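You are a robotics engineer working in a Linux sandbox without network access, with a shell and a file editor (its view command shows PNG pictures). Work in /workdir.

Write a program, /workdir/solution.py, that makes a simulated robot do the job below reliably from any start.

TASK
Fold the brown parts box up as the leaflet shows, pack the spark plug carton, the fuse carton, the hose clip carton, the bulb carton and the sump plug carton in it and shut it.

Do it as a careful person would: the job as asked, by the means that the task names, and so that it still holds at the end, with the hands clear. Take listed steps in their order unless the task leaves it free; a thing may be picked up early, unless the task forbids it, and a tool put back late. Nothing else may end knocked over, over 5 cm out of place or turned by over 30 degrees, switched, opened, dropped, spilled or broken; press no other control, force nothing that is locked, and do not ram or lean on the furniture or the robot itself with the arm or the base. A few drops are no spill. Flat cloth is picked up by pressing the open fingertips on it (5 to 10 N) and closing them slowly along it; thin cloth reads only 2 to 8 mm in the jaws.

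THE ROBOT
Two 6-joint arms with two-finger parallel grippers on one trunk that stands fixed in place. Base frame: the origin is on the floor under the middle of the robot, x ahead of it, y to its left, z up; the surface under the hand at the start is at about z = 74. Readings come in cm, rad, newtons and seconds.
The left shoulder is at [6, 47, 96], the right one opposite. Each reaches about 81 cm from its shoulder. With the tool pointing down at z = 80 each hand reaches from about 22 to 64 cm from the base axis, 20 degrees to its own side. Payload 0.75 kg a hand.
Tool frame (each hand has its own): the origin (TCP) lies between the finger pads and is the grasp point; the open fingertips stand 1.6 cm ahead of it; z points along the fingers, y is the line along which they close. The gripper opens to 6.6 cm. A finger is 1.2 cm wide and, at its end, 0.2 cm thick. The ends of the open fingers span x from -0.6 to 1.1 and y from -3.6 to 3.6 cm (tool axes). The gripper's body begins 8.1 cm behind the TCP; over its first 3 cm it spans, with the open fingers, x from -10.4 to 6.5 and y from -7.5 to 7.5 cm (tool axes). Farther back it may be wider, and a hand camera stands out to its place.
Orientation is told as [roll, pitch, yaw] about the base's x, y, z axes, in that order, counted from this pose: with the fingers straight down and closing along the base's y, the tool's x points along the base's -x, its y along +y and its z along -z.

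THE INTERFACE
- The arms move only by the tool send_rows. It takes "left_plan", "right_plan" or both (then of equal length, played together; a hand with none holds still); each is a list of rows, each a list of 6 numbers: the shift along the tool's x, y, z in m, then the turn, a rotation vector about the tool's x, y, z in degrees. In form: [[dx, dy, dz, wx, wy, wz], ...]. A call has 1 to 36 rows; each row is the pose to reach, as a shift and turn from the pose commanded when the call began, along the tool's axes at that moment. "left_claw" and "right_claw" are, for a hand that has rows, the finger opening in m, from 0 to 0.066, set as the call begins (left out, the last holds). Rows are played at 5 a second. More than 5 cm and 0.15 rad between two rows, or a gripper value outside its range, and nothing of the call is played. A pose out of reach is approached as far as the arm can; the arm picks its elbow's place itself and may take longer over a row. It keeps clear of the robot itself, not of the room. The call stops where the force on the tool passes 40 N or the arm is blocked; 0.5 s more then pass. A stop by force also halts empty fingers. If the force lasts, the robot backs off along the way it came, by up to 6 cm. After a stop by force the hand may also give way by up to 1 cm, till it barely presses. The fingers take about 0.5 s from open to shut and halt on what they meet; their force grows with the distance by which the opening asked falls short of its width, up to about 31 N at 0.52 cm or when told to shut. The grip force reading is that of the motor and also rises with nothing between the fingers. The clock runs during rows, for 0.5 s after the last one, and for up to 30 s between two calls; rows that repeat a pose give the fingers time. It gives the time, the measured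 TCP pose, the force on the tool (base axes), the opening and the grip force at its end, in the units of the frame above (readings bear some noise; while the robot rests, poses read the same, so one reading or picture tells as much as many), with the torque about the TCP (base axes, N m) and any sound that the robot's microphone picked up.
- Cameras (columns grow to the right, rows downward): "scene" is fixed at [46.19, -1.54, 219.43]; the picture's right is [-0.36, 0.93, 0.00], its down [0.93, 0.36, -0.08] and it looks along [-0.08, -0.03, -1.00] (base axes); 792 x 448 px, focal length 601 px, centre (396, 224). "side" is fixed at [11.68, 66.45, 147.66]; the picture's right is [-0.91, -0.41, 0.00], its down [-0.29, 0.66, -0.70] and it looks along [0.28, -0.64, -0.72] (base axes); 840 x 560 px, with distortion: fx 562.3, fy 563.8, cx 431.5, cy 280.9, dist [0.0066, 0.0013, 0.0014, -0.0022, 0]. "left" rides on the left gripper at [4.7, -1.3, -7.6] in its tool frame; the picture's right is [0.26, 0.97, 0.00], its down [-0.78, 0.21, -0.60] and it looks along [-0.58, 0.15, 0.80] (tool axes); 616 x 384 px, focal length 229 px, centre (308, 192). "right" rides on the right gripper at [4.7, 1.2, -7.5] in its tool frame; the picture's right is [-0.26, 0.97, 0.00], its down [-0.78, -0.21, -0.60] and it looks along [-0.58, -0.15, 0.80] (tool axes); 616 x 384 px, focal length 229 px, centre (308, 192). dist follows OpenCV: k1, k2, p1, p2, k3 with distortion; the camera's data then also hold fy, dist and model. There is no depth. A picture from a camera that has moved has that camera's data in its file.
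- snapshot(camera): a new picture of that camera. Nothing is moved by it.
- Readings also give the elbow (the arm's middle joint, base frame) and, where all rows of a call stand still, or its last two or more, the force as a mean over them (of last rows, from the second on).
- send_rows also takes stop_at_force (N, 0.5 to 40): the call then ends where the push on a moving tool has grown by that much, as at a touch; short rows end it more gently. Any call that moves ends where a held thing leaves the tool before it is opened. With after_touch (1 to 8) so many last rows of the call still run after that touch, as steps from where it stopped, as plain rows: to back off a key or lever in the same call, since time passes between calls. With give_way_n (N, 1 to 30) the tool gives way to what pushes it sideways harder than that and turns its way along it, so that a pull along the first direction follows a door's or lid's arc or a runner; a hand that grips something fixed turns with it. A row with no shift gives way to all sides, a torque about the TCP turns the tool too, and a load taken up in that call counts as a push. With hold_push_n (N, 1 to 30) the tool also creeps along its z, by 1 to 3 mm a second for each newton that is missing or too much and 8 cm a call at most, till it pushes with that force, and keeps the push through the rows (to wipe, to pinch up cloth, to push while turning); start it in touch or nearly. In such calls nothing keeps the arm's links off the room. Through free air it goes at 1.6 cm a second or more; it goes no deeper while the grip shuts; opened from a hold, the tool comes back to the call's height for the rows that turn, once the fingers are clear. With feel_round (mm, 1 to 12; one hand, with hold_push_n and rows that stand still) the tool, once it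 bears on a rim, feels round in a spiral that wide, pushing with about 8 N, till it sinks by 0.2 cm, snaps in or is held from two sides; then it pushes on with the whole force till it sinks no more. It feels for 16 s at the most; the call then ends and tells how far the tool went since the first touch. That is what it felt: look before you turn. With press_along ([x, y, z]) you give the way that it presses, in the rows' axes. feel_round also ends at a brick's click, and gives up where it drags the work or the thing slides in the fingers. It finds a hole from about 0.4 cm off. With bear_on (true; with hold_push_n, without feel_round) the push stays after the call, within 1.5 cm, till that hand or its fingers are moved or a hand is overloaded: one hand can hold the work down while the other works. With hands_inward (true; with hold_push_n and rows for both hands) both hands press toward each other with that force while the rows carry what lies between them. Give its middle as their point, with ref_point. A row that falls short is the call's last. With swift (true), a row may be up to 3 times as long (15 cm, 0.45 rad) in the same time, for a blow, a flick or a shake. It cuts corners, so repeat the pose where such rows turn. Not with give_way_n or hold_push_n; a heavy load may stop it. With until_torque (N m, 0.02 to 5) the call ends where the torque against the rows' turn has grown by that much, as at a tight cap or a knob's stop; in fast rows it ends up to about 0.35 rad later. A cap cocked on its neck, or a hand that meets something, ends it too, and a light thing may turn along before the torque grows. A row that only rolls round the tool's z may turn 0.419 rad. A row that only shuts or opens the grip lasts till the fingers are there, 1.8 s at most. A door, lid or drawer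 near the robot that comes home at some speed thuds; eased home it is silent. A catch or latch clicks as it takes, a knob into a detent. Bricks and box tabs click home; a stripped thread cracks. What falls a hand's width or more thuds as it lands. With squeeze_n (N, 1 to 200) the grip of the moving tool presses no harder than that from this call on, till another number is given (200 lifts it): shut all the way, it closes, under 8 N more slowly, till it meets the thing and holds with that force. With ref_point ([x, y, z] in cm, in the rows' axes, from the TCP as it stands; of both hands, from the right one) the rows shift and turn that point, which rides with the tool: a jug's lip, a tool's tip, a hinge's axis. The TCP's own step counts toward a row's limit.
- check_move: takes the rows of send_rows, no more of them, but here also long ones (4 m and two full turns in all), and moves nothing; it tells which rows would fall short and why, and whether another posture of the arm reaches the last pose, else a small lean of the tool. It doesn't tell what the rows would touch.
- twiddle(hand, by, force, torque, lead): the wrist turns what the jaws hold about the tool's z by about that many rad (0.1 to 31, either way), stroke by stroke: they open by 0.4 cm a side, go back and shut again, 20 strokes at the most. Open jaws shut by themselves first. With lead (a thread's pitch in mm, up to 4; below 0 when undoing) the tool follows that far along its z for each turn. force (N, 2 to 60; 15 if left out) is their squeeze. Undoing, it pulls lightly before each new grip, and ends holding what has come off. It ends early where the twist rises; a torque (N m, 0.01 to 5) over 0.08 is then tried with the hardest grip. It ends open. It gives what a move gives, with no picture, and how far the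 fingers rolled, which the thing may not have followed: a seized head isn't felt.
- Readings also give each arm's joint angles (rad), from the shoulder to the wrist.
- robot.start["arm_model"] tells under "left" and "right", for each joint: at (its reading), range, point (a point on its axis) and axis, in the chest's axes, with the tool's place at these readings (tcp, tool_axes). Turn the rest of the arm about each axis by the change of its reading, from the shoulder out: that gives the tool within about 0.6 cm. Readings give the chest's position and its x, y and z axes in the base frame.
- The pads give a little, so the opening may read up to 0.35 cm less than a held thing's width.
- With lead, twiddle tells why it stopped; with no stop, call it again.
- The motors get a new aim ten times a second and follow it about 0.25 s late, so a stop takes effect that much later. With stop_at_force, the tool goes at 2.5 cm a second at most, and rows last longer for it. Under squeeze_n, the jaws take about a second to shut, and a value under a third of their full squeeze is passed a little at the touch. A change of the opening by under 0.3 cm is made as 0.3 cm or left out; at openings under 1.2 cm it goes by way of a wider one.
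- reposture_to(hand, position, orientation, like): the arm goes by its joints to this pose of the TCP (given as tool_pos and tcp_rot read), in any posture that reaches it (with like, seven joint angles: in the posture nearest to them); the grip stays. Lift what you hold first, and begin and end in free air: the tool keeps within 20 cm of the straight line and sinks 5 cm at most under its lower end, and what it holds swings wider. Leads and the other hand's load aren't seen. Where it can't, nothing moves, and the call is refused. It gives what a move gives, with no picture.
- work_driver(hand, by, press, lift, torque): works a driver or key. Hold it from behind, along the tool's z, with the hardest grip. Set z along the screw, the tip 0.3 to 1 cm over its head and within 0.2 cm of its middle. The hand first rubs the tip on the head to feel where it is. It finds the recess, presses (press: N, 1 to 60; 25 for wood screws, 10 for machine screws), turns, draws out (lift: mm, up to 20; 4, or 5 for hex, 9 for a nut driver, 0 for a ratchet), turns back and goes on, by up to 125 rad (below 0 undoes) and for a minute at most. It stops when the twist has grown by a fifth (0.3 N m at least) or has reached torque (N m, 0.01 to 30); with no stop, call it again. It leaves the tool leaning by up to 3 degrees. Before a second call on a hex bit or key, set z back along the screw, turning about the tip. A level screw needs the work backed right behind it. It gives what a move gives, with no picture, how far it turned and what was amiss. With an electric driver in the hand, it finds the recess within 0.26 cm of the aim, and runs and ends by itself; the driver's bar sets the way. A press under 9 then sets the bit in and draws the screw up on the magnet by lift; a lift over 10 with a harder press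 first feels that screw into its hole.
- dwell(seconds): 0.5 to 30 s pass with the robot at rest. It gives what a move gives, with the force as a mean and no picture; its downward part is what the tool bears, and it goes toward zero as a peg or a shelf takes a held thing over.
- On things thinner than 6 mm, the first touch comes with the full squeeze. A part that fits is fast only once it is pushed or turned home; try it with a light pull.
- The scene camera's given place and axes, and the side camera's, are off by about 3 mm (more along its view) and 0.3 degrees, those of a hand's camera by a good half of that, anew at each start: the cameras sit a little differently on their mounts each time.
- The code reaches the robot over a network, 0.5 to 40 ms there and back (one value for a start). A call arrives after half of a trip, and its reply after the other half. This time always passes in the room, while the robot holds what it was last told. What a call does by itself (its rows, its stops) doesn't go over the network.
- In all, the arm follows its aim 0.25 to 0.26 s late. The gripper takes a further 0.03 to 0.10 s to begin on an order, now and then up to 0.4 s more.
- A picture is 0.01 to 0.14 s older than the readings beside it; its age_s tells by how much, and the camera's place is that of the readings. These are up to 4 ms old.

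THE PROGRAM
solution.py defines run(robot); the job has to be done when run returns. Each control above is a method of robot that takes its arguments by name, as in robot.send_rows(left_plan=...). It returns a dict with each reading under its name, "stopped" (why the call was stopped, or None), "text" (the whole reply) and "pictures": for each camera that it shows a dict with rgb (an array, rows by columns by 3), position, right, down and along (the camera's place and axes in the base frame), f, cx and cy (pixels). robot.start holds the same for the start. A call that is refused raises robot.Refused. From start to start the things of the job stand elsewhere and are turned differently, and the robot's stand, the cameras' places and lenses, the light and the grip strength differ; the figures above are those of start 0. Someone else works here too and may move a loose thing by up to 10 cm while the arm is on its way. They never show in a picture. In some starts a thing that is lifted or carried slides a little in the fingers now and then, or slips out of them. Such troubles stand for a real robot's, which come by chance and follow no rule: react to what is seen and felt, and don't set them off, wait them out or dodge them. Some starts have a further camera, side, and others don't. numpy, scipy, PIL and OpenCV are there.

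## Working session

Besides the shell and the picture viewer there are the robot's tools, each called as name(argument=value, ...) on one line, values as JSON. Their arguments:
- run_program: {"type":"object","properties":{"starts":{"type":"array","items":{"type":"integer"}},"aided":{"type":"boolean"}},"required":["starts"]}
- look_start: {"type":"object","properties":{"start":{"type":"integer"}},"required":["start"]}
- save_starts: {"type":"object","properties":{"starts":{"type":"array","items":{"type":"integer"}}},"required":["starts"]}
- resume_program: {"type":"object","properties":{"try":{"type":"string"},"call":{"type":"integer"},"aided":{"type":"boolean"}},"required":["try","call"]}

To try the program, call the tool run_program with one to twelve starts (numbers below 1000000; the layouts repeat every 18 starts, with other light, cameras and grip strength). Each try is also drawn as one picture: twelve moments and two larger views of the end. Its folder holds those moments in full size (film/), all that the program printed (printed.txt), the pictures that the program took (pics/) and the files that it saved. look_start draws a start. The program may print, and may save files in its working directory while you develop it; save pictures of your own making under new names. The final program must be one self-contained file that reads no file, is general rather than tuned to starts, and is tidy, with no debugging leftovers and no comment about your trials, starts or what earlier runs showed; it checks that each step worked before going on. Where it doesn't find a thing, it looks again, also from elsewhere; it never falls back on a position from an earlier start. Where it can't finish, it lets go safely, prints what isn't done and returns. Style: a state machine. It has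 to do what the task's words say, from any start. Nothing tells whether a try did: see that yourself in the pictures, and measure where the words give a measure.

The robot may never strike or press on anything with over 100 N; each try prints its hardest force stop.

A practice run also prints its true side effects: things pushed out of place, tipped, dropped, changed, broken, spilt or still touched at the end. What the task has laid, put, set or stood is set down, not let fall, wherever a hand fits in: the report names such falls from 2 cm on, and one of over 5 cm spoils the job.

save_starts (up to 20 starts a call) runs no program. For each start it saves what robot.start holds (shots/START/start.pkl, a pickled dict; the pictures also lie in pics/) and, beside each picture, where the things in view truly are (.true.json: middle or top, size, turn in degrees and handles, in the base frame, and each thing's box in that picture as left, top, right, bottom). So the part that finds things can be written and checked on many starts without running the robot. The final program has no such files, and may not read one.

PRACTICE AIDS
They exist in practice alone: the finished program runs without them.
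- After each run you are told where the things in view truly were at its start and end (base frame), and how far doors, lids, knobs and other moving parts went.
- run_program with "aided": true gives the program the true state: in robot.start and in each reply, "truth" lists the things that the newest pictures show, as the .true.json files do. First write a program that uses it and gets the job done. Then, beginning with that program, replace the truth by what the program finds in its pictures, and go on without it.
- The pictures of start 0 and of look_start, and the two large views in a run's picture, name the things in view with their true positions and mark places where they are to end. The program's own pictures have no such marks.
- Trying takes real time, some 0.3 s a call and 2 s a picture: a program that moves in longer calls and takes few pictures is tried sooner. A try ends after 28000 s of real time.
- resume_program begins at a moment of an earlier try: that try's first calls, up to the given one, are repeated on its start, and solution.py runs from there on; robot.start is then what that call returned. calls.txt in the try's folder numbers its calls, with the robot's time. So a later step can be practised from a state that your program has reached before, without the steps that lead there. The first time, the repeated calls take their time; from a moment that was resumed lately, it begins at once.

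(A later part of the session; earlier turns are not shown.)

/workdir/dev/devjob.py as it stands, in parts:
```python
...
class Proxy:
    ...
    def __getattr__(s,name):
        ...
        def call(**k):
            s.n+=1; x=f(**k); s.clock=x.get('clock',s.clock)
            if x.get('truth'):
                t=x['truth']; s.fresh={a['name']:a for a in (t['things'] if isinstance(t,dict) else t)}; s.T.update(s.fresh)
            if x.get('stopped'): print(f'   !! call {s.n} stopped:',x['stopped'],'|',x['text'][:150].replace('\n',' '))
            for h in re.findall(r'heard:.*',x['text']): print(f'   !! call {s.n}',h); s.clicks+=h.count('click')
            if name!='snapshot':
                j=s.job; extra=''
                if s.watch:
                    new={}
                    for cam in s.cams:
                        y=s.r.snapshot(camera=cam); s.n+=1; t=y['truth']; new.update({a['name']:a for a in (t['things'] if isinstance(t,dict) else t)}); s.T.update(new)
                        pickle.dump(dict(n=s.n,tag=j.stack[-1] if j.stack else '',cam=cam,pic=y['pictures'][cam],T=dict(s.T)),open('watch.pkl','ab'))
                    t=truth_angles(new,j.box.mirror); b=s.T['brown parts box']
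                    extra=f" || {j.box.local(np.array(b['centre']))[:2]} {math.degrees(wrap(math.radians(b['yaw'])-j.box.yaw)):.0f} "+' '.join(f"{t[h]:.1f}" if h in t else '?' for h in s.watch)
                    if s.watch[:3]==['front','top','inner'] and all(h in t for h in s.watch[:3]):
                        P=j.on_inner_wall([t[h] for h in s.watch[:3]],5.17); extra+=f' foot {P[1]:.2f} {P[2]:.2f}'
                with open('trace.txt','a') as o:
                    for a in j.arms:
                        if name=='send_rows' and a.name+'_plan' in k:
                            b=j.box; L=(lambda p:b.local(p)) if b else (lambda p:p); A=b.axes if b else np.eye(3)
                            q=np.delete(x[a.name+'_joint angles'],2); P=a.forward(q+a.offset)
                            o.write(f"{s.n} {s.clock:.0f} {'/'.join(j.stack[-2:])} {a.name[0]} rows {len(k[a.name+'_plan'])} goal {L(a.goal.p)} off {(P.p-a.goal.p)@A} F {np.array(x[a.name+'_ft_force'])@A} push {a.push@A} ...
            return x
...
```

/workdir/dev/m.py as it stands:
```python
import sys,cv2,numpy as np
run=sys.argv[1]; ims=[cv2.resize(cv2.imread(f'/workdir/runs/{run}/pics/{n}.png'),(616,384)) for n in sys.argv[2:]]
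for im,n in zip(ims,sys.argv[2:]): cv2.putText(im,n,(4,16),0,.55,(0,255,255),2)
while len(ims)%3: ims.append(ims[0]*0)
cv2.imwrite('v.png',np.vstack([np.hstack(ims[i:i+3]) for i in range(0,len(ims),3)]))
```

View /workdir/dev/v.png

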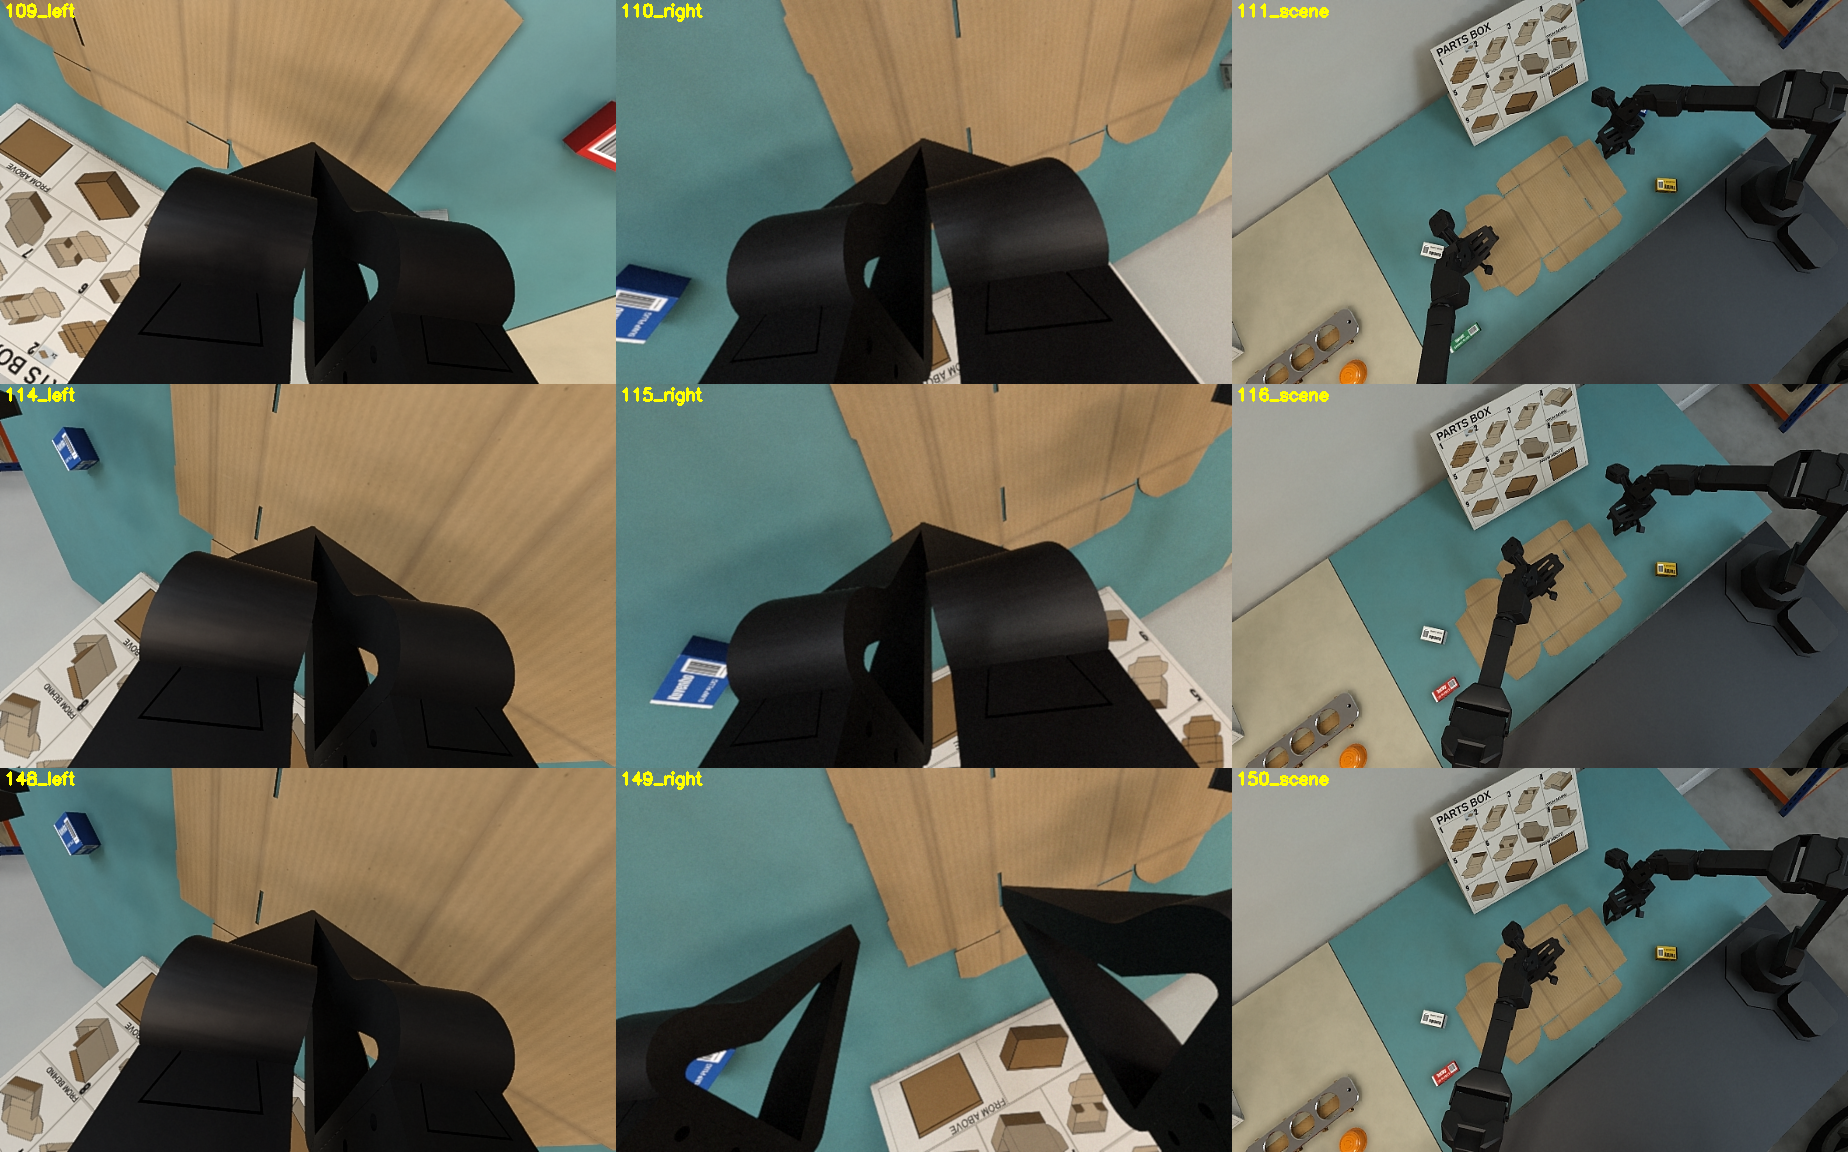

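```bash
cd /workdir; sed -n 1,330p src/b_vision.py
```

```text
# ---------------------------------------------------------------- pictures

class Picture:
    """A camera picture, the place it was taken from, and its pixels sorted by colour."""

    def __init__(self, data, gain=1.0, pose=None, slack=(0.15, 0.4)):
        self.data = data
        axes = np.column_stack([data['right'], data['down'], data['along']])
        self.pose = pose or Pose(vec(*data['position']), Rotation.from_matrix(axes).as_matrix())
        self.slack = slack  # how far off that place may be, in cm and degrees
        rgb = cv2.GaussianBlur((data['rgb'] * gain).astype(np.float32), (0, 0), 0.6)
        self.red_over_blue = rgb[..., 0] - rgb[..., 2]
        self.warmth = self.red_over_blue / (rgb.sum(2) + 40)
        self.light = np.log(rgb.mean(2) + 8)
        red, green, blue = np.moveaxis(np.log(rgb + 8), 2, 0)
        u, v = red - green, blue - green
        table = (u < -0.17) & (u > -0.7) & (abs(v + 0.2 * (u + 0.35)) < 0.13)
        card = (u > 0.07) & (u < 0.45) & (v < -0.14) & (v > -0.7) & (v < -0.9 * u)
        usual = np.median(self.light[table | card]) if (table | card).any() else 5.0
        black = (self.light < usual - 0.6) & (abs(u) < 0.28) & (abs(v) < 0.28)
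        hand = cv2.morphologyEx(black.astype(np.uint8), cv2.MORPH_OPEN, np.ones((7, 7)))
        masks = {'table': table & (hand == 0), 'card': card & (hand == 0),
                 'clear': cv2.dilate(hand, np.ones((7, 7))) == 0,
                 'green': (u < -0.3) & (v < -0.18), 'red': (u > 0.55) & (v > -0.35),
                 'yellow': (v < -0.75) & (u < 0.38), 'blue': (v > 0.3) & (u < -0.2),
                 'white': (abs(u) < 0.12) & (abs(v) < 0.13) & (self.light > usual + 0.1)}
        table, card = (cv2.morphologyEx(masks[name].astype(np.uint8), cv2.MORPH_OPEN, np.ones((size, size)))
                       for name, size in (('table', 3), ('card', 5)))
        masks['ground'] = cv2.morphologyEx(table | card, cv2.MORPH_CLOSE, np.ones((3, 3)))
        self.mask = {name: mask.astype(np.float32) for name, mask in masks.items()}

    def project(self, points):
        seen = (points - self.pose.p) @ self.pose.R
        depth = np.maximum(seen[..., 2], 0.5)
        x, y = seen[..., 0] / depth, seen[..., 1] / depth
        data = self.data
        if 'dist' in data:
            k1, k2, p1, p2, k3 = data['dist']
            r = x * x + y * y
            gain = 1 + r * (k1 + r * (k2 + r * k3))
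            x, y = (x * gain + 2 * p1 * x * y + p2 * (r + 2 * x * x),
                    y * gain + p1 * (r + 2 * y * y) + 2 * p2 * x * y)
        pixels = np.stack([x * data['f'] + data['cx'], y * data.get('fy', data['f']) + data['cy']], -1)
        return np.where(seen[..., 2:] > 1.5, pixels - 0.5, -1e3)

    def sample(self, image, pixels):
        """Values of an image, or of a named mask, at a two-dimensional array of pixels."""
        image = self.mask[image] if isinstance(image, str) else image
        return cv2.remap(image, pixels.astype(np.float32), None, cv2.INTER_LINEAR)

    def from_above(self, image, height=0.0):
        """The picture laid out on the map of the table."""
        return self.sample(image, self.project(MAP_POINTS + Z * height))

    def edges(self, pixels, normals, reach):
        """Offsets along the normals, and there the steps from card to table and in brightness."""
        offsets = np.arange(-reach - 4, reach + 4.1, 0.5)
        line = pixels[:, None] + normals[:, None] * offsets[:, None]

        def profile(image):
            values = self.sample(image, line)
            return lambda shift: values[:, 8 + shift:len(offsets) - 8 + shift]

        warmth, colour, light, clear = map(profile, (self.warmth, self.red_over_blue, self.light, 'clear'))
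        to_table = (warmth(-6) > 0.09) & (np.minimum(warmth(4), warmth(7)) < -0.035)
        return (offsets[8:-8], to_table * (colour(-2) - colour(2)) / 16,
                abs(light(-2) - light(2)) * (clear(0) > 0.99) / 0.16)


MAP_CELL = 0.5
MAP_X, MAP_Y = np.arange(0, 90, MAP_CELL), np.arange(-80, 80, MAP_CELL)
MAP_POINTS = np.stack(np.broadcast_arrays(MAP_X[:, None], MAP_Y, TABLE), -1)


def map_index(points):
    cells = np.round((points[..., :2] - [MAP_X[0], MAP_Y[0]]) / MAP_CELL).astype(int)
    return cells[..., 0].clip(0, len(MAP_X) - 1), cells[..., 1].clip(0, len(MAP_Y) - 1)


def disc(radius):
    size = 2 * round(radius / MAP_CELL) + 1
    return cv2.getStructuringElement(cv2.MORPH_ELLIPSE, (size, size))


def around(point, radius):
    return np.linalg.norm(MAP_POINTS[..., :2] - point[:2], axis=2) < radius


def large_patches(mask):
    """Those patches of a map that are too large to be a carton."""
    closed = cv2.morphologyEx(mask.astype(np.uint8), cv2.MORPH_CLOSE, disc(0.5))
    _, labels, sizes, _ = cv2.connectedComponentsWithStats(closed)
    return (labels > 0) & (sizes[labels, cv2.CC_STAT_AREA] * MAP_CELL ** 2 > 60)


def white_balance(data):
    """Factors on red, green and blue that give the card, or else the bench, its usual tint in a camera."""
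    colours = Picture(data).from_above(data['rgb'])[abs(MAP_X - 38) < 15][:, abs(MAP_Y) < 45].reshape(-1, 3)
    colours = colours[colours.mean(1) > 0.5 * np.percentile(colours.mean(1), 90)] + 8.0
    tints = np.log(colours / colours[:, 1:2])
    warm = tints[:, 0] - tints[:, 2] > 0.15
    for chosen, usual in ((warm, (0.19, 0, -0.33)), (~warm, (-0.34, 0, -0.02))):
        if chosen.sum() > 500:
            return np.exp(usual - np.median(tints[chosen], 0))
    return np.ones(3)


def bench_maps(picture):
    """Maps of the bench top in front of the leaflet, and of the leaflet that leans at its far edge."""
    table = cv2.morphologyEx((picture.from_above('table') > 0.5).astype(np.uint8), cv2.MORPH_OPEN, disc(1.5))
    outlines, _ = cv2.findContours(table, cv2.RETR_EXTERNAL, cv2.CHAIN_APPROX_SIMPLE)
    pieces = [outline for outline in outlines if cv2.contourArea(outline) * MAP_CELL ** 2 > 150]
    if not pieces:
        raise Trouble('the bench top is not in view')
    top = cv2.fillConvexPoly(np.zeros_like(table), cv2.convexHull(np.vstack(pieces)), 1)
    top = np.maximum.accumulate(top[::-1], 0)[::-1] * (MAP_X >= PLATFORM_EDGE)[:, None]  # the arms hide near corners
    paper = (picture.from_above('white') > 0.5) & (MAP_X > 52)[:, None] & (cv2.erode(top, disc(2)) > 0)
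    leaflet = np.maximum.accumulate(large_patches(paper), 0)
    return (cv2.erode(top & ~leaflet, disc(1.0)) > 0), leaflet


def fingertip_pixels(pictures, expected):
    """Where the open fingers' tip corners show in a hand camera's pictures."""
    light = np.max([picture.light for picture in pictures], 0)
    found = []
    for side, pixel in zip((-1, 1), expected):
        patch = cv2.getRectSubPix(light, (33, 33), tuple(map(float, pixel)))
        patch = np.exp(cv2.resize(patch, (165, 165), interpolation=cv2.INTER_CUBIC))
        finger, ground = np.percentile(patch, (6, 65))
        rows, columns = np.nonzero(patch < finger + 0.4 * (ground - finger))
        tip = np.argmax(-side * 0.5 * columns - 0.87 * rows)
        found.append(pixel + (vec(columns[tip], rows[tip]) - 82) / 5)
    return np.array(found)


# ---------------------------------------------------------------- the box

CARD = 0.3
Panel = namedtuple('Panel', 'parent pivot axis outline')


def blank_panels():
    """The flat blank in the box frame: x along the front wall, y from the front toward the lid."""
    def mirrored(corners):
        return [(-x, y) for x, y in reversed(corners)]

    def panel(parent, pivot, axis, corners):
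        return Panel(parent, vec(*pivot, CARD / 2), axis, np.array(corners))

    panels = {}
    for name, parent, hinge, corners in (
            ('floor', None, 0, [(10.17, -7.42), (10.17, 7.42)]),
            ('front', 'floor', -7.42, [(10.2, -12.72), (10.2, -7.42)]),
            ('top', 'front', -12.72, [(9.85, -13.4), (9.85, -12.72)]),
            ('inner', 'top', -13.4, [(9.62, -18.57), (9.85, -13.4)]),
            ('back', 'floor', 7.42, [(10.2, 7.42), (10.2, 12.69)]),
            ('lid', 'back', 12.69, [(9.75, 12.69), (9.75, 26.49)]),
            ('flap', 'lid', 26.49, [(9.2, 26.49), (8.05, 31.0)])):
        panels[name] = panel(parent, (0, hinge), np.sign(hinge) * X, corners + mirrored(corners))
    wall = [(10.17, -7.09), (15.48, -7.09), (15.48, 7.09), (10.17, 7.09)]
    ear = [(10.48, 7.09), (15.27, 7.09), (15.27, 11.15), (14.25, 13.08), (10.48, 13.08)]
    front_ear = [(x, -y) for x, y in reversed(ear)]
    wing = [(9.69, 13.25), (10.64, 13.5), (11.3, 13.95), (12.19, 14.85), (13.3, 16.5),
            (14.2, 18.2), (14.2, 24.15), (9.69, 25.95)]
    for side in (1, -1):
        for part, parent, pivot, axis, corners in (
                ('side', 'floor', (side * 10.17, 0), -side * Y, wall),
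                ('front ear', sided('side', side), (0, -7.09), -X, front_ear),
                ('back ear', sided('side', side), (0, 7.09), X, ear),
                ('wing', 'lid', (side * 9.69, 0), -side * Y, wing)):
            panels[sided(part, side)] = panel(parent, pivot, axis, corners if side > 0 else mirrored(corners))
    return panels


def sided(part, side):
    return ('near ' if side > 0 else 'far ') + part


def carried_by(hinge, name):
    return name is not None and (name == hinge or carried_by(hinge, PANELS[name].parent))


def rim_samples():
    """Points along the rims of both faces: panel, point, direction, face, and whether it is a cut."""
    samples = []
    for number, (name, panel) in enumerate(PANELS.items()):
        hinges = [each for other, each in PANELS.items() if name in (other, each.parent) and each.parent]
        for a, b in zip(panel.outline, np.roll(panel.outline, -1, 0)):
            count = int(np.linalg.norm(b - a) / 0.5)
            for x, y in (a + (b - a) * (k + 0.5) / count for k in range(count)):
                cut = all(abs(np.cross(vec(x, y, 0) - each.pivot, each.axis)[2]) > 0.01 for each in hinges)
                if not (name == 'inner' and y < -18.5 and 3.6 < abs(x) < 7.6):  # the tabs stand out there
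                    samples += [(number, (x, y, CARD * (0.5 + 0.35 * face)), (*unit(b - a), 0), face, cut)
                                for face in (-1, 1)]
    return [np.array(column) for column in zip(*samples)]


def half_planes(outline):
    along = unit(np.roll(outline, -1, 0) - outline)
    out = np.column_stack([along[:, 1], -along[:, 0]])
    return np.resize(np.column_stack([out, -dot(out, outline)]), (8, 3))


PANELS = blank_panels()
HINGES = list(PANELS)[1:]
CARRIES = np.array([[carried_by(hinge, name) for hinge in HINGES] for name in PANELS])
RIM_PANEL, RIM_POINT, RIM_ALONG, RIM_FACE, RIM_CUT = rim_samples()
BOUNDS = np.array([half_planes(panel.outline) for panel in PANELS.values()])
Contour = namedtuple('Contour', 'panel point pixel normal free')


class Box:
    """Where the box lies and how far its hinges are folded.

    The box frame is mirrored if need be, so that its x always points to the robot.
    """

    def __init__(self, centre, yaw):
        self.centre, self.yaw = centre, yaw
        self.mirror = -1 if math.cos(yaw) > 0 else 1
        self.angle = dict.fromkeys(HINGES, 0.0)

    @property
    def axes(self):
        return rot(Z * self.yaw) * [self.mirror, 1, 1]

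    def world(self, points):
        return self.centre + np.asarray(points, float) @ self.axes.T

    def local(self, points):
        return (points - self.centre) @ self.axes

    def frames(self):
        """Turns and shifts that take each panel from the flat blank into the room."""
        frames = {'floor': (self.axes, self.centre)}
        for name in HINGES:
            panel = PANELS[name]
            (R, t), fold = frames[panel.parent], rot(panel.axis * math.radians(self.angle[name]))
            frames[name] = R @ fold, t + R @ (panel.pivot - fold @ panel.pivot)
        return [np.array(column) for column in zip(*frames.values())]

    def surface(self):
        """Points all over the card."""
        flat = grid((-15.4, 15.4), (-18.5, 30.9), step=0.4)
        within = (BOUNDS @ np.column_stack([flat, np.ones(len(flat))]).T).max(1) <= 0
        flat = np.column_stack([flat, np.full(len(flat), CARD / 2)])
        return np.vstack([flat[inside] @ R.T + t for inside, R, t in zip(within, *self.frames())])

    def shadow(self, eye):
        """The panels' outlines as they fall on the table when seen from a point."""
        for panel, R, t in zip(PANELS.values(), *self.frames()):
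            rays = np.insert(panel.outline, 2, CARD / 2, 1) @ R.T + t - eye
            yield eye + rays * (TABLE - eye[2]) / rays[:, 2:]

    def contour(self, picture):
        """The rims that show against the room (free) or against card well behind them."""
        (R, t), eye = self.frames(), picture.pose.p
        point = np.einsum('nij,nj->ni', R[RIM_PANEL], RIM_POINT) + t[RIM_PANEL]
        along, face = np.einsum('nij,nj->ni', R[RIM_PANEL], RIM_ALONG), R[RIM_PANEL, :, 2]
        out, face, view = np.cross(along, face) * self.mirror, face * RIM_FACE[:, None], unit(eye - point)
        across = unit(np.cross(along, view))
        across *= np.sign(dot(across, face + out))[:, None]
        face_seen, cut_seen = dot(view, face) > 0, dot(view, out) > 0
        cut_width = CARD * dot(view, out) * picture.data['f'] / np.linalg.norm(eye - point, axis=1)
        ridge = face_seen & RIM_CUT & (cut_width > 2.5) & (point[:, 2] > TABLE + 1)
        shown = (ridge | (face_seen != cut_seen)) & (picture.sample('clear', picture.project(point)[None])[0] > 0)
        panel, point, along, across, ridge = (each[shown] for each in (RIM_PANEL, point, along, across, ridge))
        origin = np.einsum('pji,pj->pi', R, eye - t)[:, None]

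        def depth_behind(targets):
            rays = (targets - eye) @ R
            with np.errstate(all='ignore'):
                ratio = (CARD / 2 - origin[..., 2]) / rays[..., 2]
                spot = origin + rays * ratio[..., None]
                spot[..., 2] = 1
                hit = (ratio > 0) & ((spot @ BOUNDS.transpose(0, 2, 1)).max(2) <= 0)
            hit[panel, np.arange(len(panel))] = False
            return (np.where(hit, ratio, np.inf).min(0) - 1) * np.linalg.norm(targets - eye, axis=1)

        behind = np.minimum(depth_behind(point + 0.2 * across), depth_behind(point + 0.38 * across))
        keep = (depth_behind(point) > -0.6) & ((behind > 1.2) | ridge)
        pixel = picture.project(point)
        normal = unit(picture.project(point + 0.05 * along) - pixel)[:, ::-1] * [1, -1]
        normal *= np.sign(dot(normal, picture.project(point + 0.05 * across) - pixel))[:, None]
        return Contour(panel[keep], point[keep], pixel[keep], normal[keep], (np.isinf(behind) & ~ridge)[keep])

    def search(self, picture, yaws):
        """Find the box anywhere on the table, by its silhouette at its present folds."""
        seen = picture.from_above('card') - picture.from_above('table')
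        outlines = [points[:, :2] - self.centre[:2] for points in self.shadow(picture.pose.p)]
        radius, best = 72, (0,)
        seen = np.pad(seen, radius)
        allowed = (abs(MAP_X - 42) < 22)[:, None] & (abs(MAP_Y) < 32)
        for yaw in yaws:
            shape = np.zeros((2 * radius + 1,) * 2, np.float32)
            for outline in outlines:
                cells = outline @ rot(Z * (yaw - self.yaw))[:2, :2].T / MAP_CELL + radius
                cv2.fillConvexPoly(shape, np.round(cells[:, ::-1]).astype(np.int32), 1)
            shape = 2 * shape - cv2.dilate(shape, disc(3))
            score = cv2.matchTemplate(seen, shape, cv2.TM_CCORR) * allowed / abs(shape).sum()
            best = max(best, (score.max(), yaw, score.argmax()))
        if best[0] < 0.45:
            return False
        self.centre, self.yaw = MAP_POINTS.reshape(-1, 3)[best[2]].copy(), best[1]
        return True

    def evidence(self, pictures):
        """How well the pictures bear out the present pose and folds, in rim samples."""
        total = 0.0
        for picture in pictures:
            rim = self.contour(picture)
            if len(rim.pixel):
                _, to_table, shade = picture.edges(rim.pixel, rim.normal, 1.5)
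                inside = picture.sample('table', (rim.pixel - 3 * rim.normal)[None])[0]
                outside = picture.sample('card', (rim.pixel + 3 * rim.normal)[None])[0]
                edge = np.maximum(to_table, shade).max(1).clip(0, 1)
                total += np.sum(edge - 0.4 - inside - 0.6 * outside * rim.free)
        return total

    def scan(self, pictures, hinge, low, high):
        """Find a hinge's angle within a range; tell by how much it beats any rival angle."""
        angles = np.arange(low, high + 1, 3.0)
        guess, scores = self.angle[hinge], []
        for self.angle[hinge] in angles:
            scores.append(self.evidence(pictures) - 0.02 * abs(self.angle[hinge] - guess))
        self.angle[hinge] = best = angles[np.argmax(scores)]
        return max(scores) - np.max(scores, where=abs(angles - best) > 14, initial=min(scores))

    def fit(self, pictures, loose=(), ignore=(), shift=(0.6, 2.0), reaches=(12, 8, 5, 4, 3)):
        """Refine pose, folds and the cameras' places on the rims; tell the share of rims matched.
```

```bash
cd /workdir; ls runs/096_start112/pics | grep png | tail -75 | tr '\n' ' '; cat runs/096_start107/pics/144_right.json | head -c 900; ls dev/*.py | tr '\n' ' '
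```

```text
428_left.png 429_right.png 430_scene.png 448_left.png 449_right.png 450_scene.png 453_left.png 454_right.png 455_scene.png 470_left.png 471_right.png 472_scene.png 483_left.png 484_right.png 485_scene.png 497_left.png 498_right.png 499_scene.png 508_left.png 509_right.png 510_scene.png 518_left.png 519_right.png 520_scene.png 528_left.png 529_right.png 530_scene.png 541_scene.png 542_scene.png 544_left.png 545_scene.png 548_left.png 549_right.png 550_scene.png 563_left.png 564_right.png 565_scene.png 573_left.png 574_right.png 575_scene.png 583_left.png 584_right.png 585_scene.png 596_scene.png 597_scene.png 599_left.png 600_scene.png 603_left.png 604_right.png 605_scene.png 619_left.png 620_right.png 621_scene.png 629_left.png 630_right.png 631_scene.png 639_left.png 640_right.png 641_scene.png 652_scene.png 653_scene.png 655_left.png 656_scene.png 659_left.png 660_right.png 661_scene.png 675_left.png 676_right.png 677_scene.png 685_left.png 686_right.png 687_scene.png 695_left.png 696_right.png 697_scene.png {"position": [35.44, -24.49, 93.77], "right": [0.2358, 0.9037, 0.3574], "down": [0.7846, -0.394, 0.4787], "along": [0.5734, 0.1674, -0.8019], "f": 228.9, "cx": 308.0, "cy": 192.0, "age_s": 0.077}dev/aims.py dev/build.py dev/col.py dev/col2.py dev/col3.py dev/col4.py dev/coll.py dev/core.py dev/corners.py dev/devjob.py dev/dry.py dev/dry2.py dev/dry3.py dev/e.py dev/e1.py dev/e2.py dev/e3.py dev/e4.py dev/e5.py dev/ed.py dev/foot.py dev/grip.py dev/job.py dev/kin.py dev/lay.py dev/lib0.py dev/lib1.py dev/m.py dev/mk_cart.py dev/mk_hand.py dev/mosaic.py dev/ortho.py dev/overview.py dev/parts.py dev/prylib.py dev/prystat.py dev/show.py dev/sol.py dev/sol_086.py dev/sol_087.py dev/sol_093.py dev/sol_096.py dev/stub.py dev/t2.py dev/t3.py dev/t67.py dev/t_60.py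 dev/t_67.py dev/t_67b.py dev/t_aim.py dev/t_all.py dev/t_b.py dev/t_cart.py dev/t_cart2.py dev/t_cart3.py dev/t_far.py dev/t_flap.py dev/t_flap2.py dev/t_flap3.py dev/t_hand.py dev/t_hold.py dev/t_lid.py dev/t_look.py dev/t_look2.py dev/t_look3.py dev/t_ov.py dev/t_pry.py dev/t_scene.py dev/t_scene2.py dev/t_scene3.py dev/t_scene4.py dev/t_shut.py dev/t_wing.py dev/t_wing3.py dev/t_wings2.py dev/vis1.py dev/w.py dev/wrap.py 
```

```bash
cd /workdir/dev; python m.py 096_start112 470_left 471_right 472_scene 483_left 484_right 485_scene 497_left 498_right 499_scene 508_left 509_right 510_scene; cat t_look3.py
```

```text
import sys,glob,pickle,time
from devjob import *
cases=pickle.load(open('/tmp/side_cases.pkl','rb'))
ears=[]
for k,(name,g) in enumerate(cases):
    box=copy.deepcopy(g[0]['box'])
    t=truth_angles(g[-1]['T'],box.mirror); side=-1 if t.get('far side',0)>45 else 1
    S,E=sided('side',side),sided('front ear',side); ears.append((t[S],t[E]))
    if k%2!=int(sys.argv[1]): continue
    pics=[Picture(e['pic'],Pose(*e['pose']),e['slack']) for e in g]
    box.angle[E]=-27; ranges={S:(0,120),E:(-48,-3)}
    box.fit(pics,ignore=ranges)
    lead=[box.scan(pics,h,*s) for h,s in ranges.items()]
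    box.fit(pics,loose=ranges,reaches=(5,4,3))
    if max(abs(box.angle[S]-t[S]),abs(box.angle[E]-t[E]))>3.5 or min(lead)<5: print(name,g[0]['n'],t[S],t[E],'err',round(box.angle[S]-t[S],1),round(box.angle[E]-t[E],1),np.round(lead,1))
ears=np.array(ears); print(ears.min(0),ears.max(0))
```

View /workdir/dev/v.png

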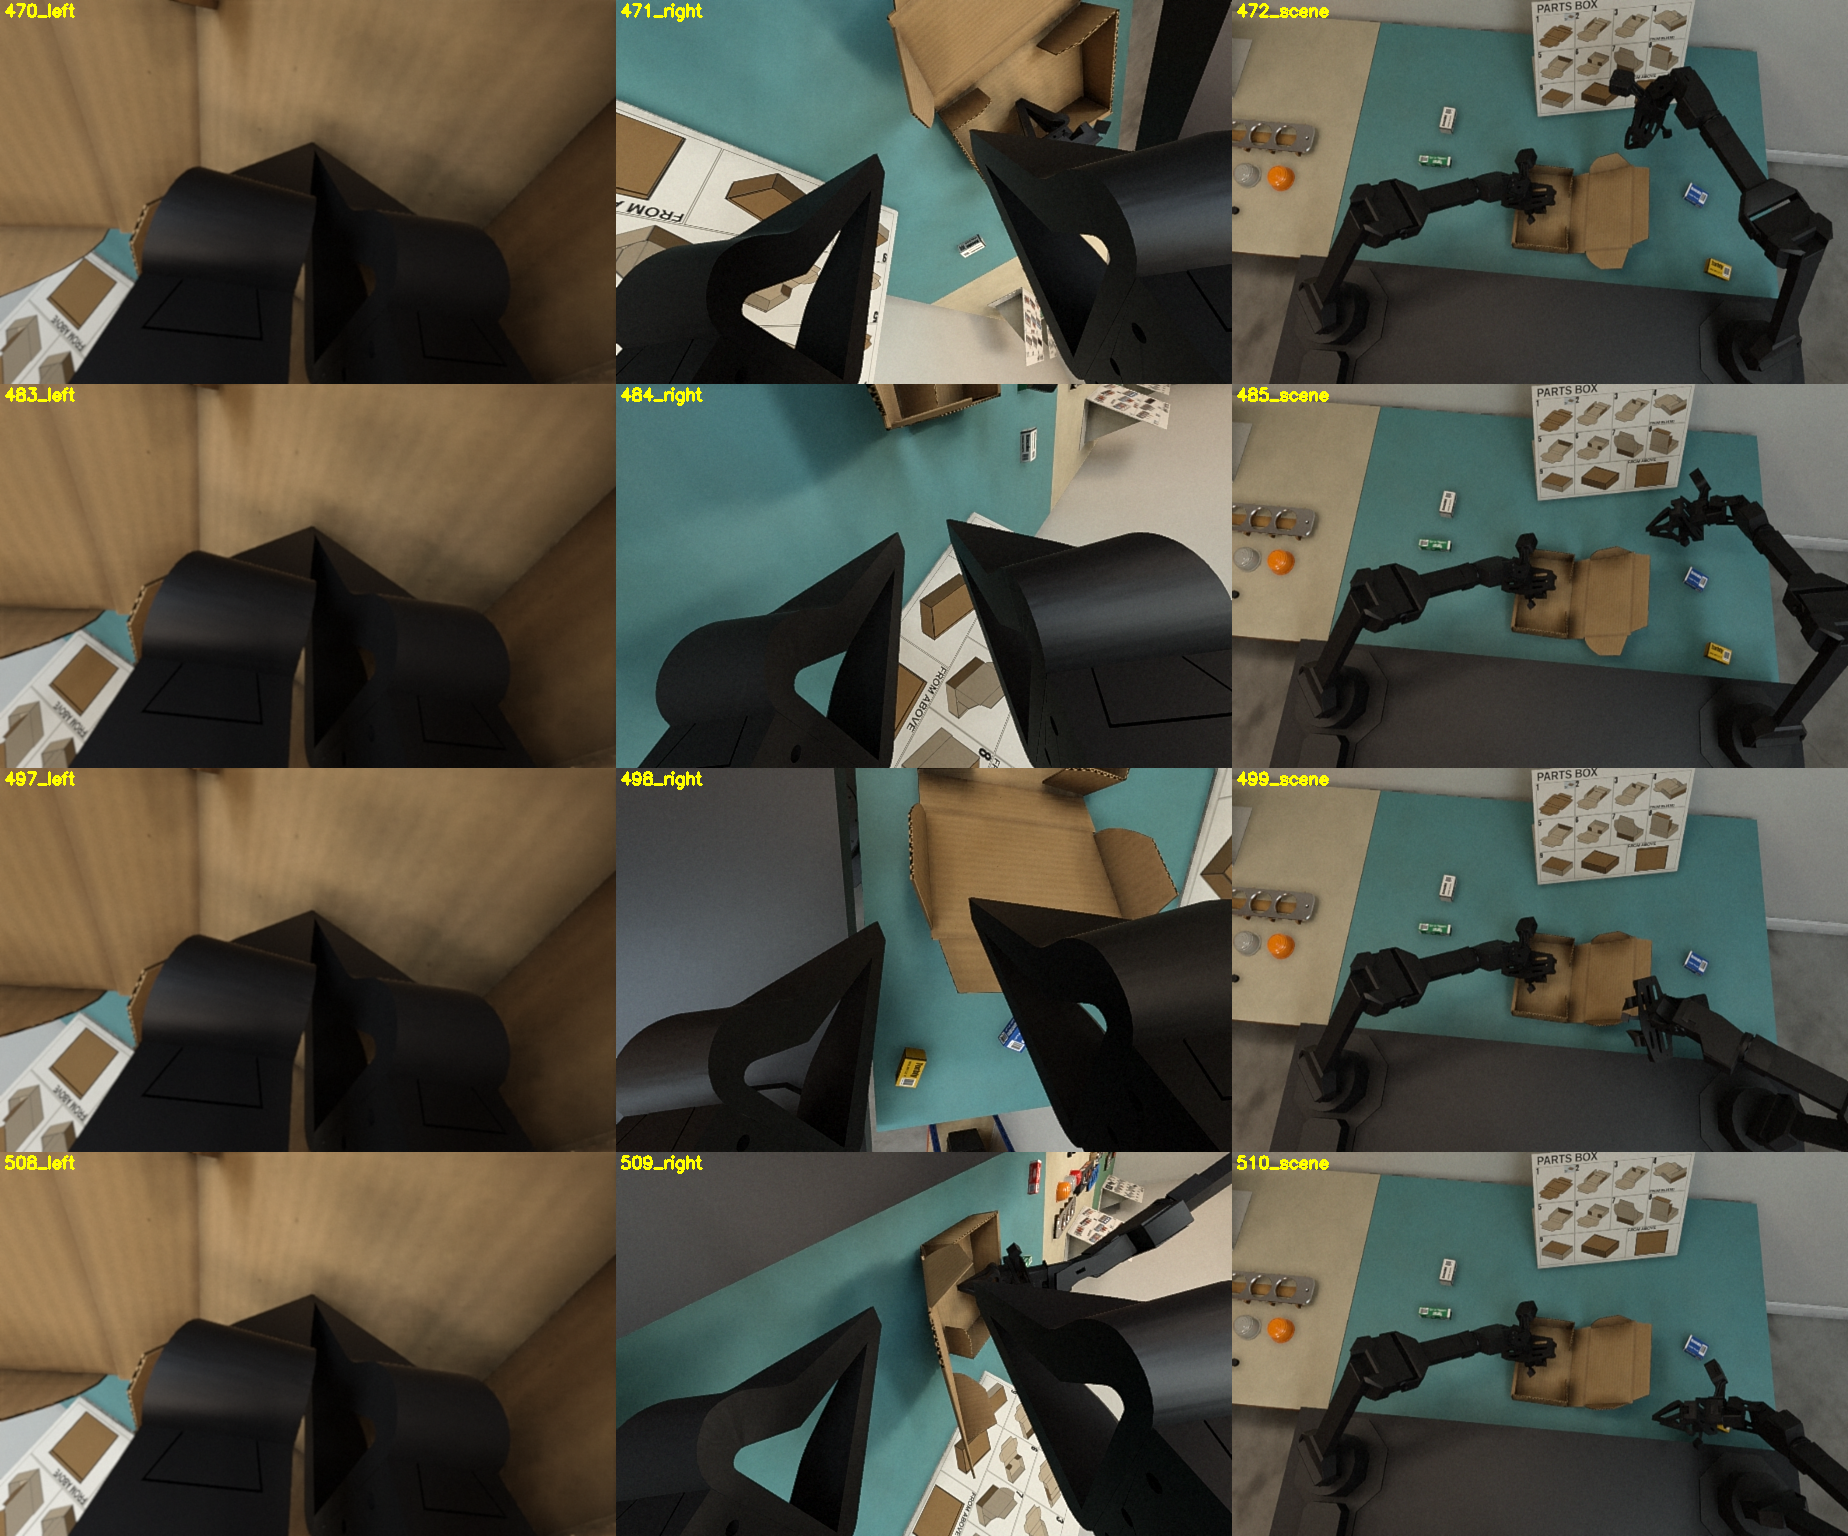

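```bash
cd /workdir/dev; python - <<'E'
import cv2,numpy as np
r='/workdir/runs/096_start112/pics/'
names=['455','472','485','499','510','520','530','542','545','550','565','575']
ims=[]
for n in names:
    im=cv2.imread(r+n+'_scene.png')[150:340,340:590]
    im=cv2.resize(im,None,fx=2,fy=2,interpolation=cv2.INTER_CUBIC); cv2.putText(im,n,(4,20),0,.7,(0,255,255),2); ims.append(im)
cv2.imwrite('v.png',np.vstack([np.hstack(ims[i:i+4]) for i in range(0,12,4)]))
E
sed -n 415,500p ../runs/096_start112/calls.txt | tr '\n' ';' | sed 's/send_rows/r/g; s/snapshot/S/g'; ls ../runs/096_start112/film; cat devjob.py
```

```text
415 688.9 s r;416 689.8 s r;417 691.3 s r;418 692.4 s r;419 694.2 s r;420 695.5 s r;421 697.0 s r;422 699.0 s r;423 703.3 s r;424 707.8 s dwell;425 710.4 s r;426 711.5 s r;427 713.0 s r;428 713.0 s S;429 713.1 s S;430 713.2 s S;431 717.2 s r;432 718.6 s r;433 719.5 s r;434 721.0 s r;435 723.2 s r;436 724.9 s r;437 726.8 s r;438 736.4 s dwell;439 738.3 s r;440 739.8 s r;441 739.8 s S;442 739.9 s S;443 740.0 s S;444 742.8 s r;445 745.1 s r;446 746.5 s r;447 747.4 s r;448 748.9 s r;449 750.9 s r;450 755.2 s r;451 759.7 s dwell;452 762.3 s r;453 763.4 s r;454 765.0 s r;455 765.0 s S;456 765.0 s S;457 765.1 s S;458 769.9 s r;459 771.2 s r;460 772.1 s r;461 773.1 s r;462 775.2 s r;463 776.9 s r;464 778.5 s r;465 780.0 s r;466 780.0 s S;467 780.1 s S;468 780.1 s S;469 782.3 s r;470 783.6 s r;471 784.8 s r;472 786.9 s r;473 788.7 s r;474 790.2 s r;475 791.7 s r;476 791.8 s S;477 791.8 s S;478 791.9 s S;479 794.0 s r;480 795.3 s r;481 796.3 s r;482 798.4 s r;483 800.1 s r;484 801.7 s r;485 803.2 s r;486 803.2 s S;487 803.3 s S;488 803.4 s S;489 805.9 s r;490 807.0 s r;491 808.1 s r;492 809.2 s r;493 810.6 s r;494 811.7 s r;495 812.8 s r;496 814.2 s r;497 820.1 s r;498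 823.5 s r;499 823.5 s S;500 823.6 s S;00_0s.png
01_83s.png
02_254s.png
03_410s.png
04_598s.png
05_713s.png
06_823s.png
07_855s.png
08_912s.png
09_975s.png
10_1020s.png
11_1052s.png
import sys, pickle, time, traceback, glob, functools, os
sys.path.insert(0,'/workdir/dev')
import sol
from sol import *
np.set_printoptions(precision=2,suppress=True,linewidth=200)
def truth_angles(T,mirror):
    m={'front':'front wall','top':'wall top','inner':'inner wall','back':'back wall','lid':'lid','flap':'lid flap'}
    for s in (1,-1):
        w='right' if s*mirror>0 else 'left'
        for p,q in (('side','side'),('front ear','front ear'),('back ear','back ear'),('wing','lid wing')): m[sided(p,s)]=f'{w} {q}'
    return {k:T['brown parts box '+v]['now'] for k,v in m.items() if 'brown parts box '+v in T}
class Proxy:
    def __init__(s,r): s.r=r; s.start=r.start; s.Refused=r.Refused; s.n=0; s.T={}; s.fresh={}; s.clock=0; s.job=None; s.watch=None; s.cams=['scene']; s.clicks=0
    def __getattr__(s,name):
        f=getattr(s.r,name)
        def call(**k):
            s.n+=1; x=f(**k); s.clock=x.get('clock',s.clock)
            if x.get('truth'):
                t=x['truth']; s.fresh={a['name']:a for a in (t['things'] if isinstance(t,dict) else t)}; s.T.update(s.fresh)
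            if x.get('stopped'): print(f'   !! call {s.n} stopped:',x['stopped'],'|',x['text'][:150].replace('\n',' '))
            for h in re.findall(r'heard:.*',x['text']): print(f'   !! call {s.n}',h); s.clicks+=h.count('click')
            if name!='snapshot':
                j=s.job; extra=''
                if s.watch:
                    new={}
                    for cam in s.cams:
                        y=s.r.snapshot(camera=cam); s.n+=1; t=y['truth']; new.update({a['name']:a for a in (t['things'] if isinstance(t,dict) else t)}); s.T.update(new)
                        pickle.dump(dict(n=s.n,tag=j.stack[-1] if j.stack else '',cam=cam,pic=y['pictures'][cam],T=dict(s.T)),open('watch.pkl','ab'))
                    t=truth_angles(new,j.box.mirror); b=s.T['brown parts box']
                    extra=f" || {j.box.local(np.array(b['centre']))[:2]} {math.degrees(wrap(math.radians(b['yaw'])-j.box.yaw)):.0f} "+' '.join(f"{t[h]:.1f}" if h in t else '?' for h in s.watch)
                    if s.watch[:3]==['front','top','inner'] and all(h in t for h in s.watch[:3]):
                        P=j.on_inner_wall([t[h] for h in s.watch[:3]],5.17); extra+=f' foot {P[1]:.2f} {P[2]:.2f}'
                with open('trace.txt','a') as o:
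                    for a in j.arms:
                        if name=='send_rows' and a.name+'_plan' in k:
                            b=j.box; L=(lambda p:b.local(p)) if b else (lambda p:p); A=b.axes if b else np.eye(3)
                            q=np.delete(x[a.name+'_joint angles'],2); P=a.forward(q+a.offset)
                            o.write(f"{s.n} {s.clock:.0f} {'/'.join(j.stack[-2:])} {a.name[0]} rows {len(k[a.name+'_plan'])} goal {L(a.goal.p)} off {(P.p-a.goal.p)@A} F {np.array(x[a.name+'_ft_force'])@A} push {a.push@A} gap {x[a.name+'_finger_gap']}{extra}\n")
            return x
        return call
class Dev(Job):
    stack=[]
    def __init__(s,robot):
        p=Proxy(robot); p.start=dict(p.start); p.start.setdefault('pictures',{}); super().__init__(p); p.job=s; s.pics=[]
    def keep(s,tag):
        d={k:v for k,v in s.__dict__.items() if k not in('robot','pics') and not callable(v)}
        pickle.dump((s.robot.n,tag,d),open('states.pkl','ab'))
    def resume(s,run,n):
        f=open(glob.glob(f'/workdir/runs/{run:03d}_start{startno()}/states.pkl')[0],'rb'); st=None
        while True:
            try: k,tag,d=pickle.load(f)
            except EOFError: break
            if k==n: st=d
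        s.gains={c:1.0 for c in ('scene','left','right','side')}; s.__dict__.update(st); s.robot.n=n
    def logpic(s,p,cam):
        pickle.dump(dict(n=s.robot.n,tag='/'.join(s.stack[-2:]),cam=cam,pic=p.data,pose=tuple(p.pose),slack=p.slack,box=copy.deepcopy(s.box),cartons=copy.deepcopy(s.cartons),T=dict(s.robot.T),fresh=list(s.robot.fresh),arms=copy.deepcopy(s.arms)),open('log.pkl','ab')); return p
    def hand_picture(s,arm): return s.logpic(super().hand_picture(arm),arm.name)
    def scene_picture(s): return s.logpic(super().scene_picture(),'scene')
    def boxerr(s):
        b=s.robot.T.get('brown parts box'); o=f'box {s.box.centre[:2]} {math.degrees(s.box.yaw):.1f}'
        if b: o+=f" err {s.box.centre[:2]-b['centre'][:2]} {math.degrees(wrap(s.box.yaw-math.radians(b['yaw']))):.1f}"
        return o
    def look(s,ranges=None,viewer=None,*a,**k):
        r=super().look(ranges,viewer,*a,**k); t=truth_angles(s.robot.T,s.box.mirror)
        print(f'      look@{s.robot.n}',s.boxerr(),' '.join(f"{h}={r[h]:.0f}({t.get(h,'')})" for h in HINGES if h in (ranges or {}) or abs(t.get(h,r[h])-r[h])>7)); return r
    def carterr(s,c):
        t=s.robot.T.get(c.name+' carton'); o=f'{c.name} {c.pose.p} {c.size}'
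        if t: o+=f" err {c.pose.p-t['centre']} {(math.degrees(math.atan2(c.pose.R[1,0],c.pose.R[0,0]))-t['yaw']+90)%180-90:.0f} tilt {t.get('tilt')}"
        return o
    def spot(s,arm,c,*a,**k):
        r=super().spot(arm,c,*a,**k); print(f'      spot@{s.robot.n} moved {r:.1f}',s.carterr(c)); return r
    def find_cartons(s):
        super().find_cartons()
        for c in s.cartons: print('      ',s.carterr(c))
    def calibrate_on_blank(s):
        super().calibrate_on_blank(); print('      ',s.boxerr())
        for a in s.arms: print('      ',a.name,np.degrees(a.offset),a.mount[:3],np.degrees(a.mount[3:]))
    def pry(s,*a,**k):
        e=super().pry(*a,**k); print('      ground %.2f'%e.root[2]); return e
def traced(name):
    def f(s,*a,**k):
        args=[x if isinstance(x,(int,str)) else round(x,1) if isinstance(x,float) else x.name if hasattr(x,'name') else x if type(x) is tuple else '' for x in a]
        print('  '*len(s.stack)+f'{name}{[x for x in args if x!=""] or ""} @{s.robot.n} t={s.robot.clock:.0f}'); s.keep(name)
        s.stack.append(name)
        try: return getattr(Job,name)(s,*a,**k)
        finally: s.stack.pop()
    return f
for name in [x.name.lower() for x in State]+'come_clear take_stock drag_box set_aside slide transfer set_down hold_down start_panel raise_side crease_side turn_front_ear sweep_back_ear raise_front roll_front clamp_front latch_front turn_wing iron_wing crease_flap raise_back sweep_lid tuck_flap press_lid pack_carton'.split():
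    if hasattr(Job,name): setattr(Dev,name,traced(name))
def practice(body):
    def run(robot):
        sys.stdout=open('out.txt','w',buffering=1); t0=time.time(); g=Dev(robot)
        try: body(g)
        except SystemError as e: print('ABORT',e)
        except Exception: print(traceback.format_exc()[-1500:])
        g.keep('end'); print('end @%d t=%.0f real %.0f cpu %.0f'%(g.robot.n,g.robot.clock,time.time()-t0,time.process_time()))
    return run
def loadlog(run,name='log.pkl'):
    f=open(glob.glob(f'/workdir/runs/{run}*/{name}')[0],'rb'); L=[]
    while True:
        try: L.append(pickle.load(f))
        except EOFError: return L

def startno(): return int(os.getcwd().rsplit('start',1)[1])
def watched(g,name,hinges,cams=('scene',)):
    f=getattr(g,name)
    def w(*a,**k):
        g.robot.watch=hinges; g.robot.cams=list(cams)
        try: return f(*a,**k)
        finally: g.robot.watch=None
    setattr(g,name,w)
```

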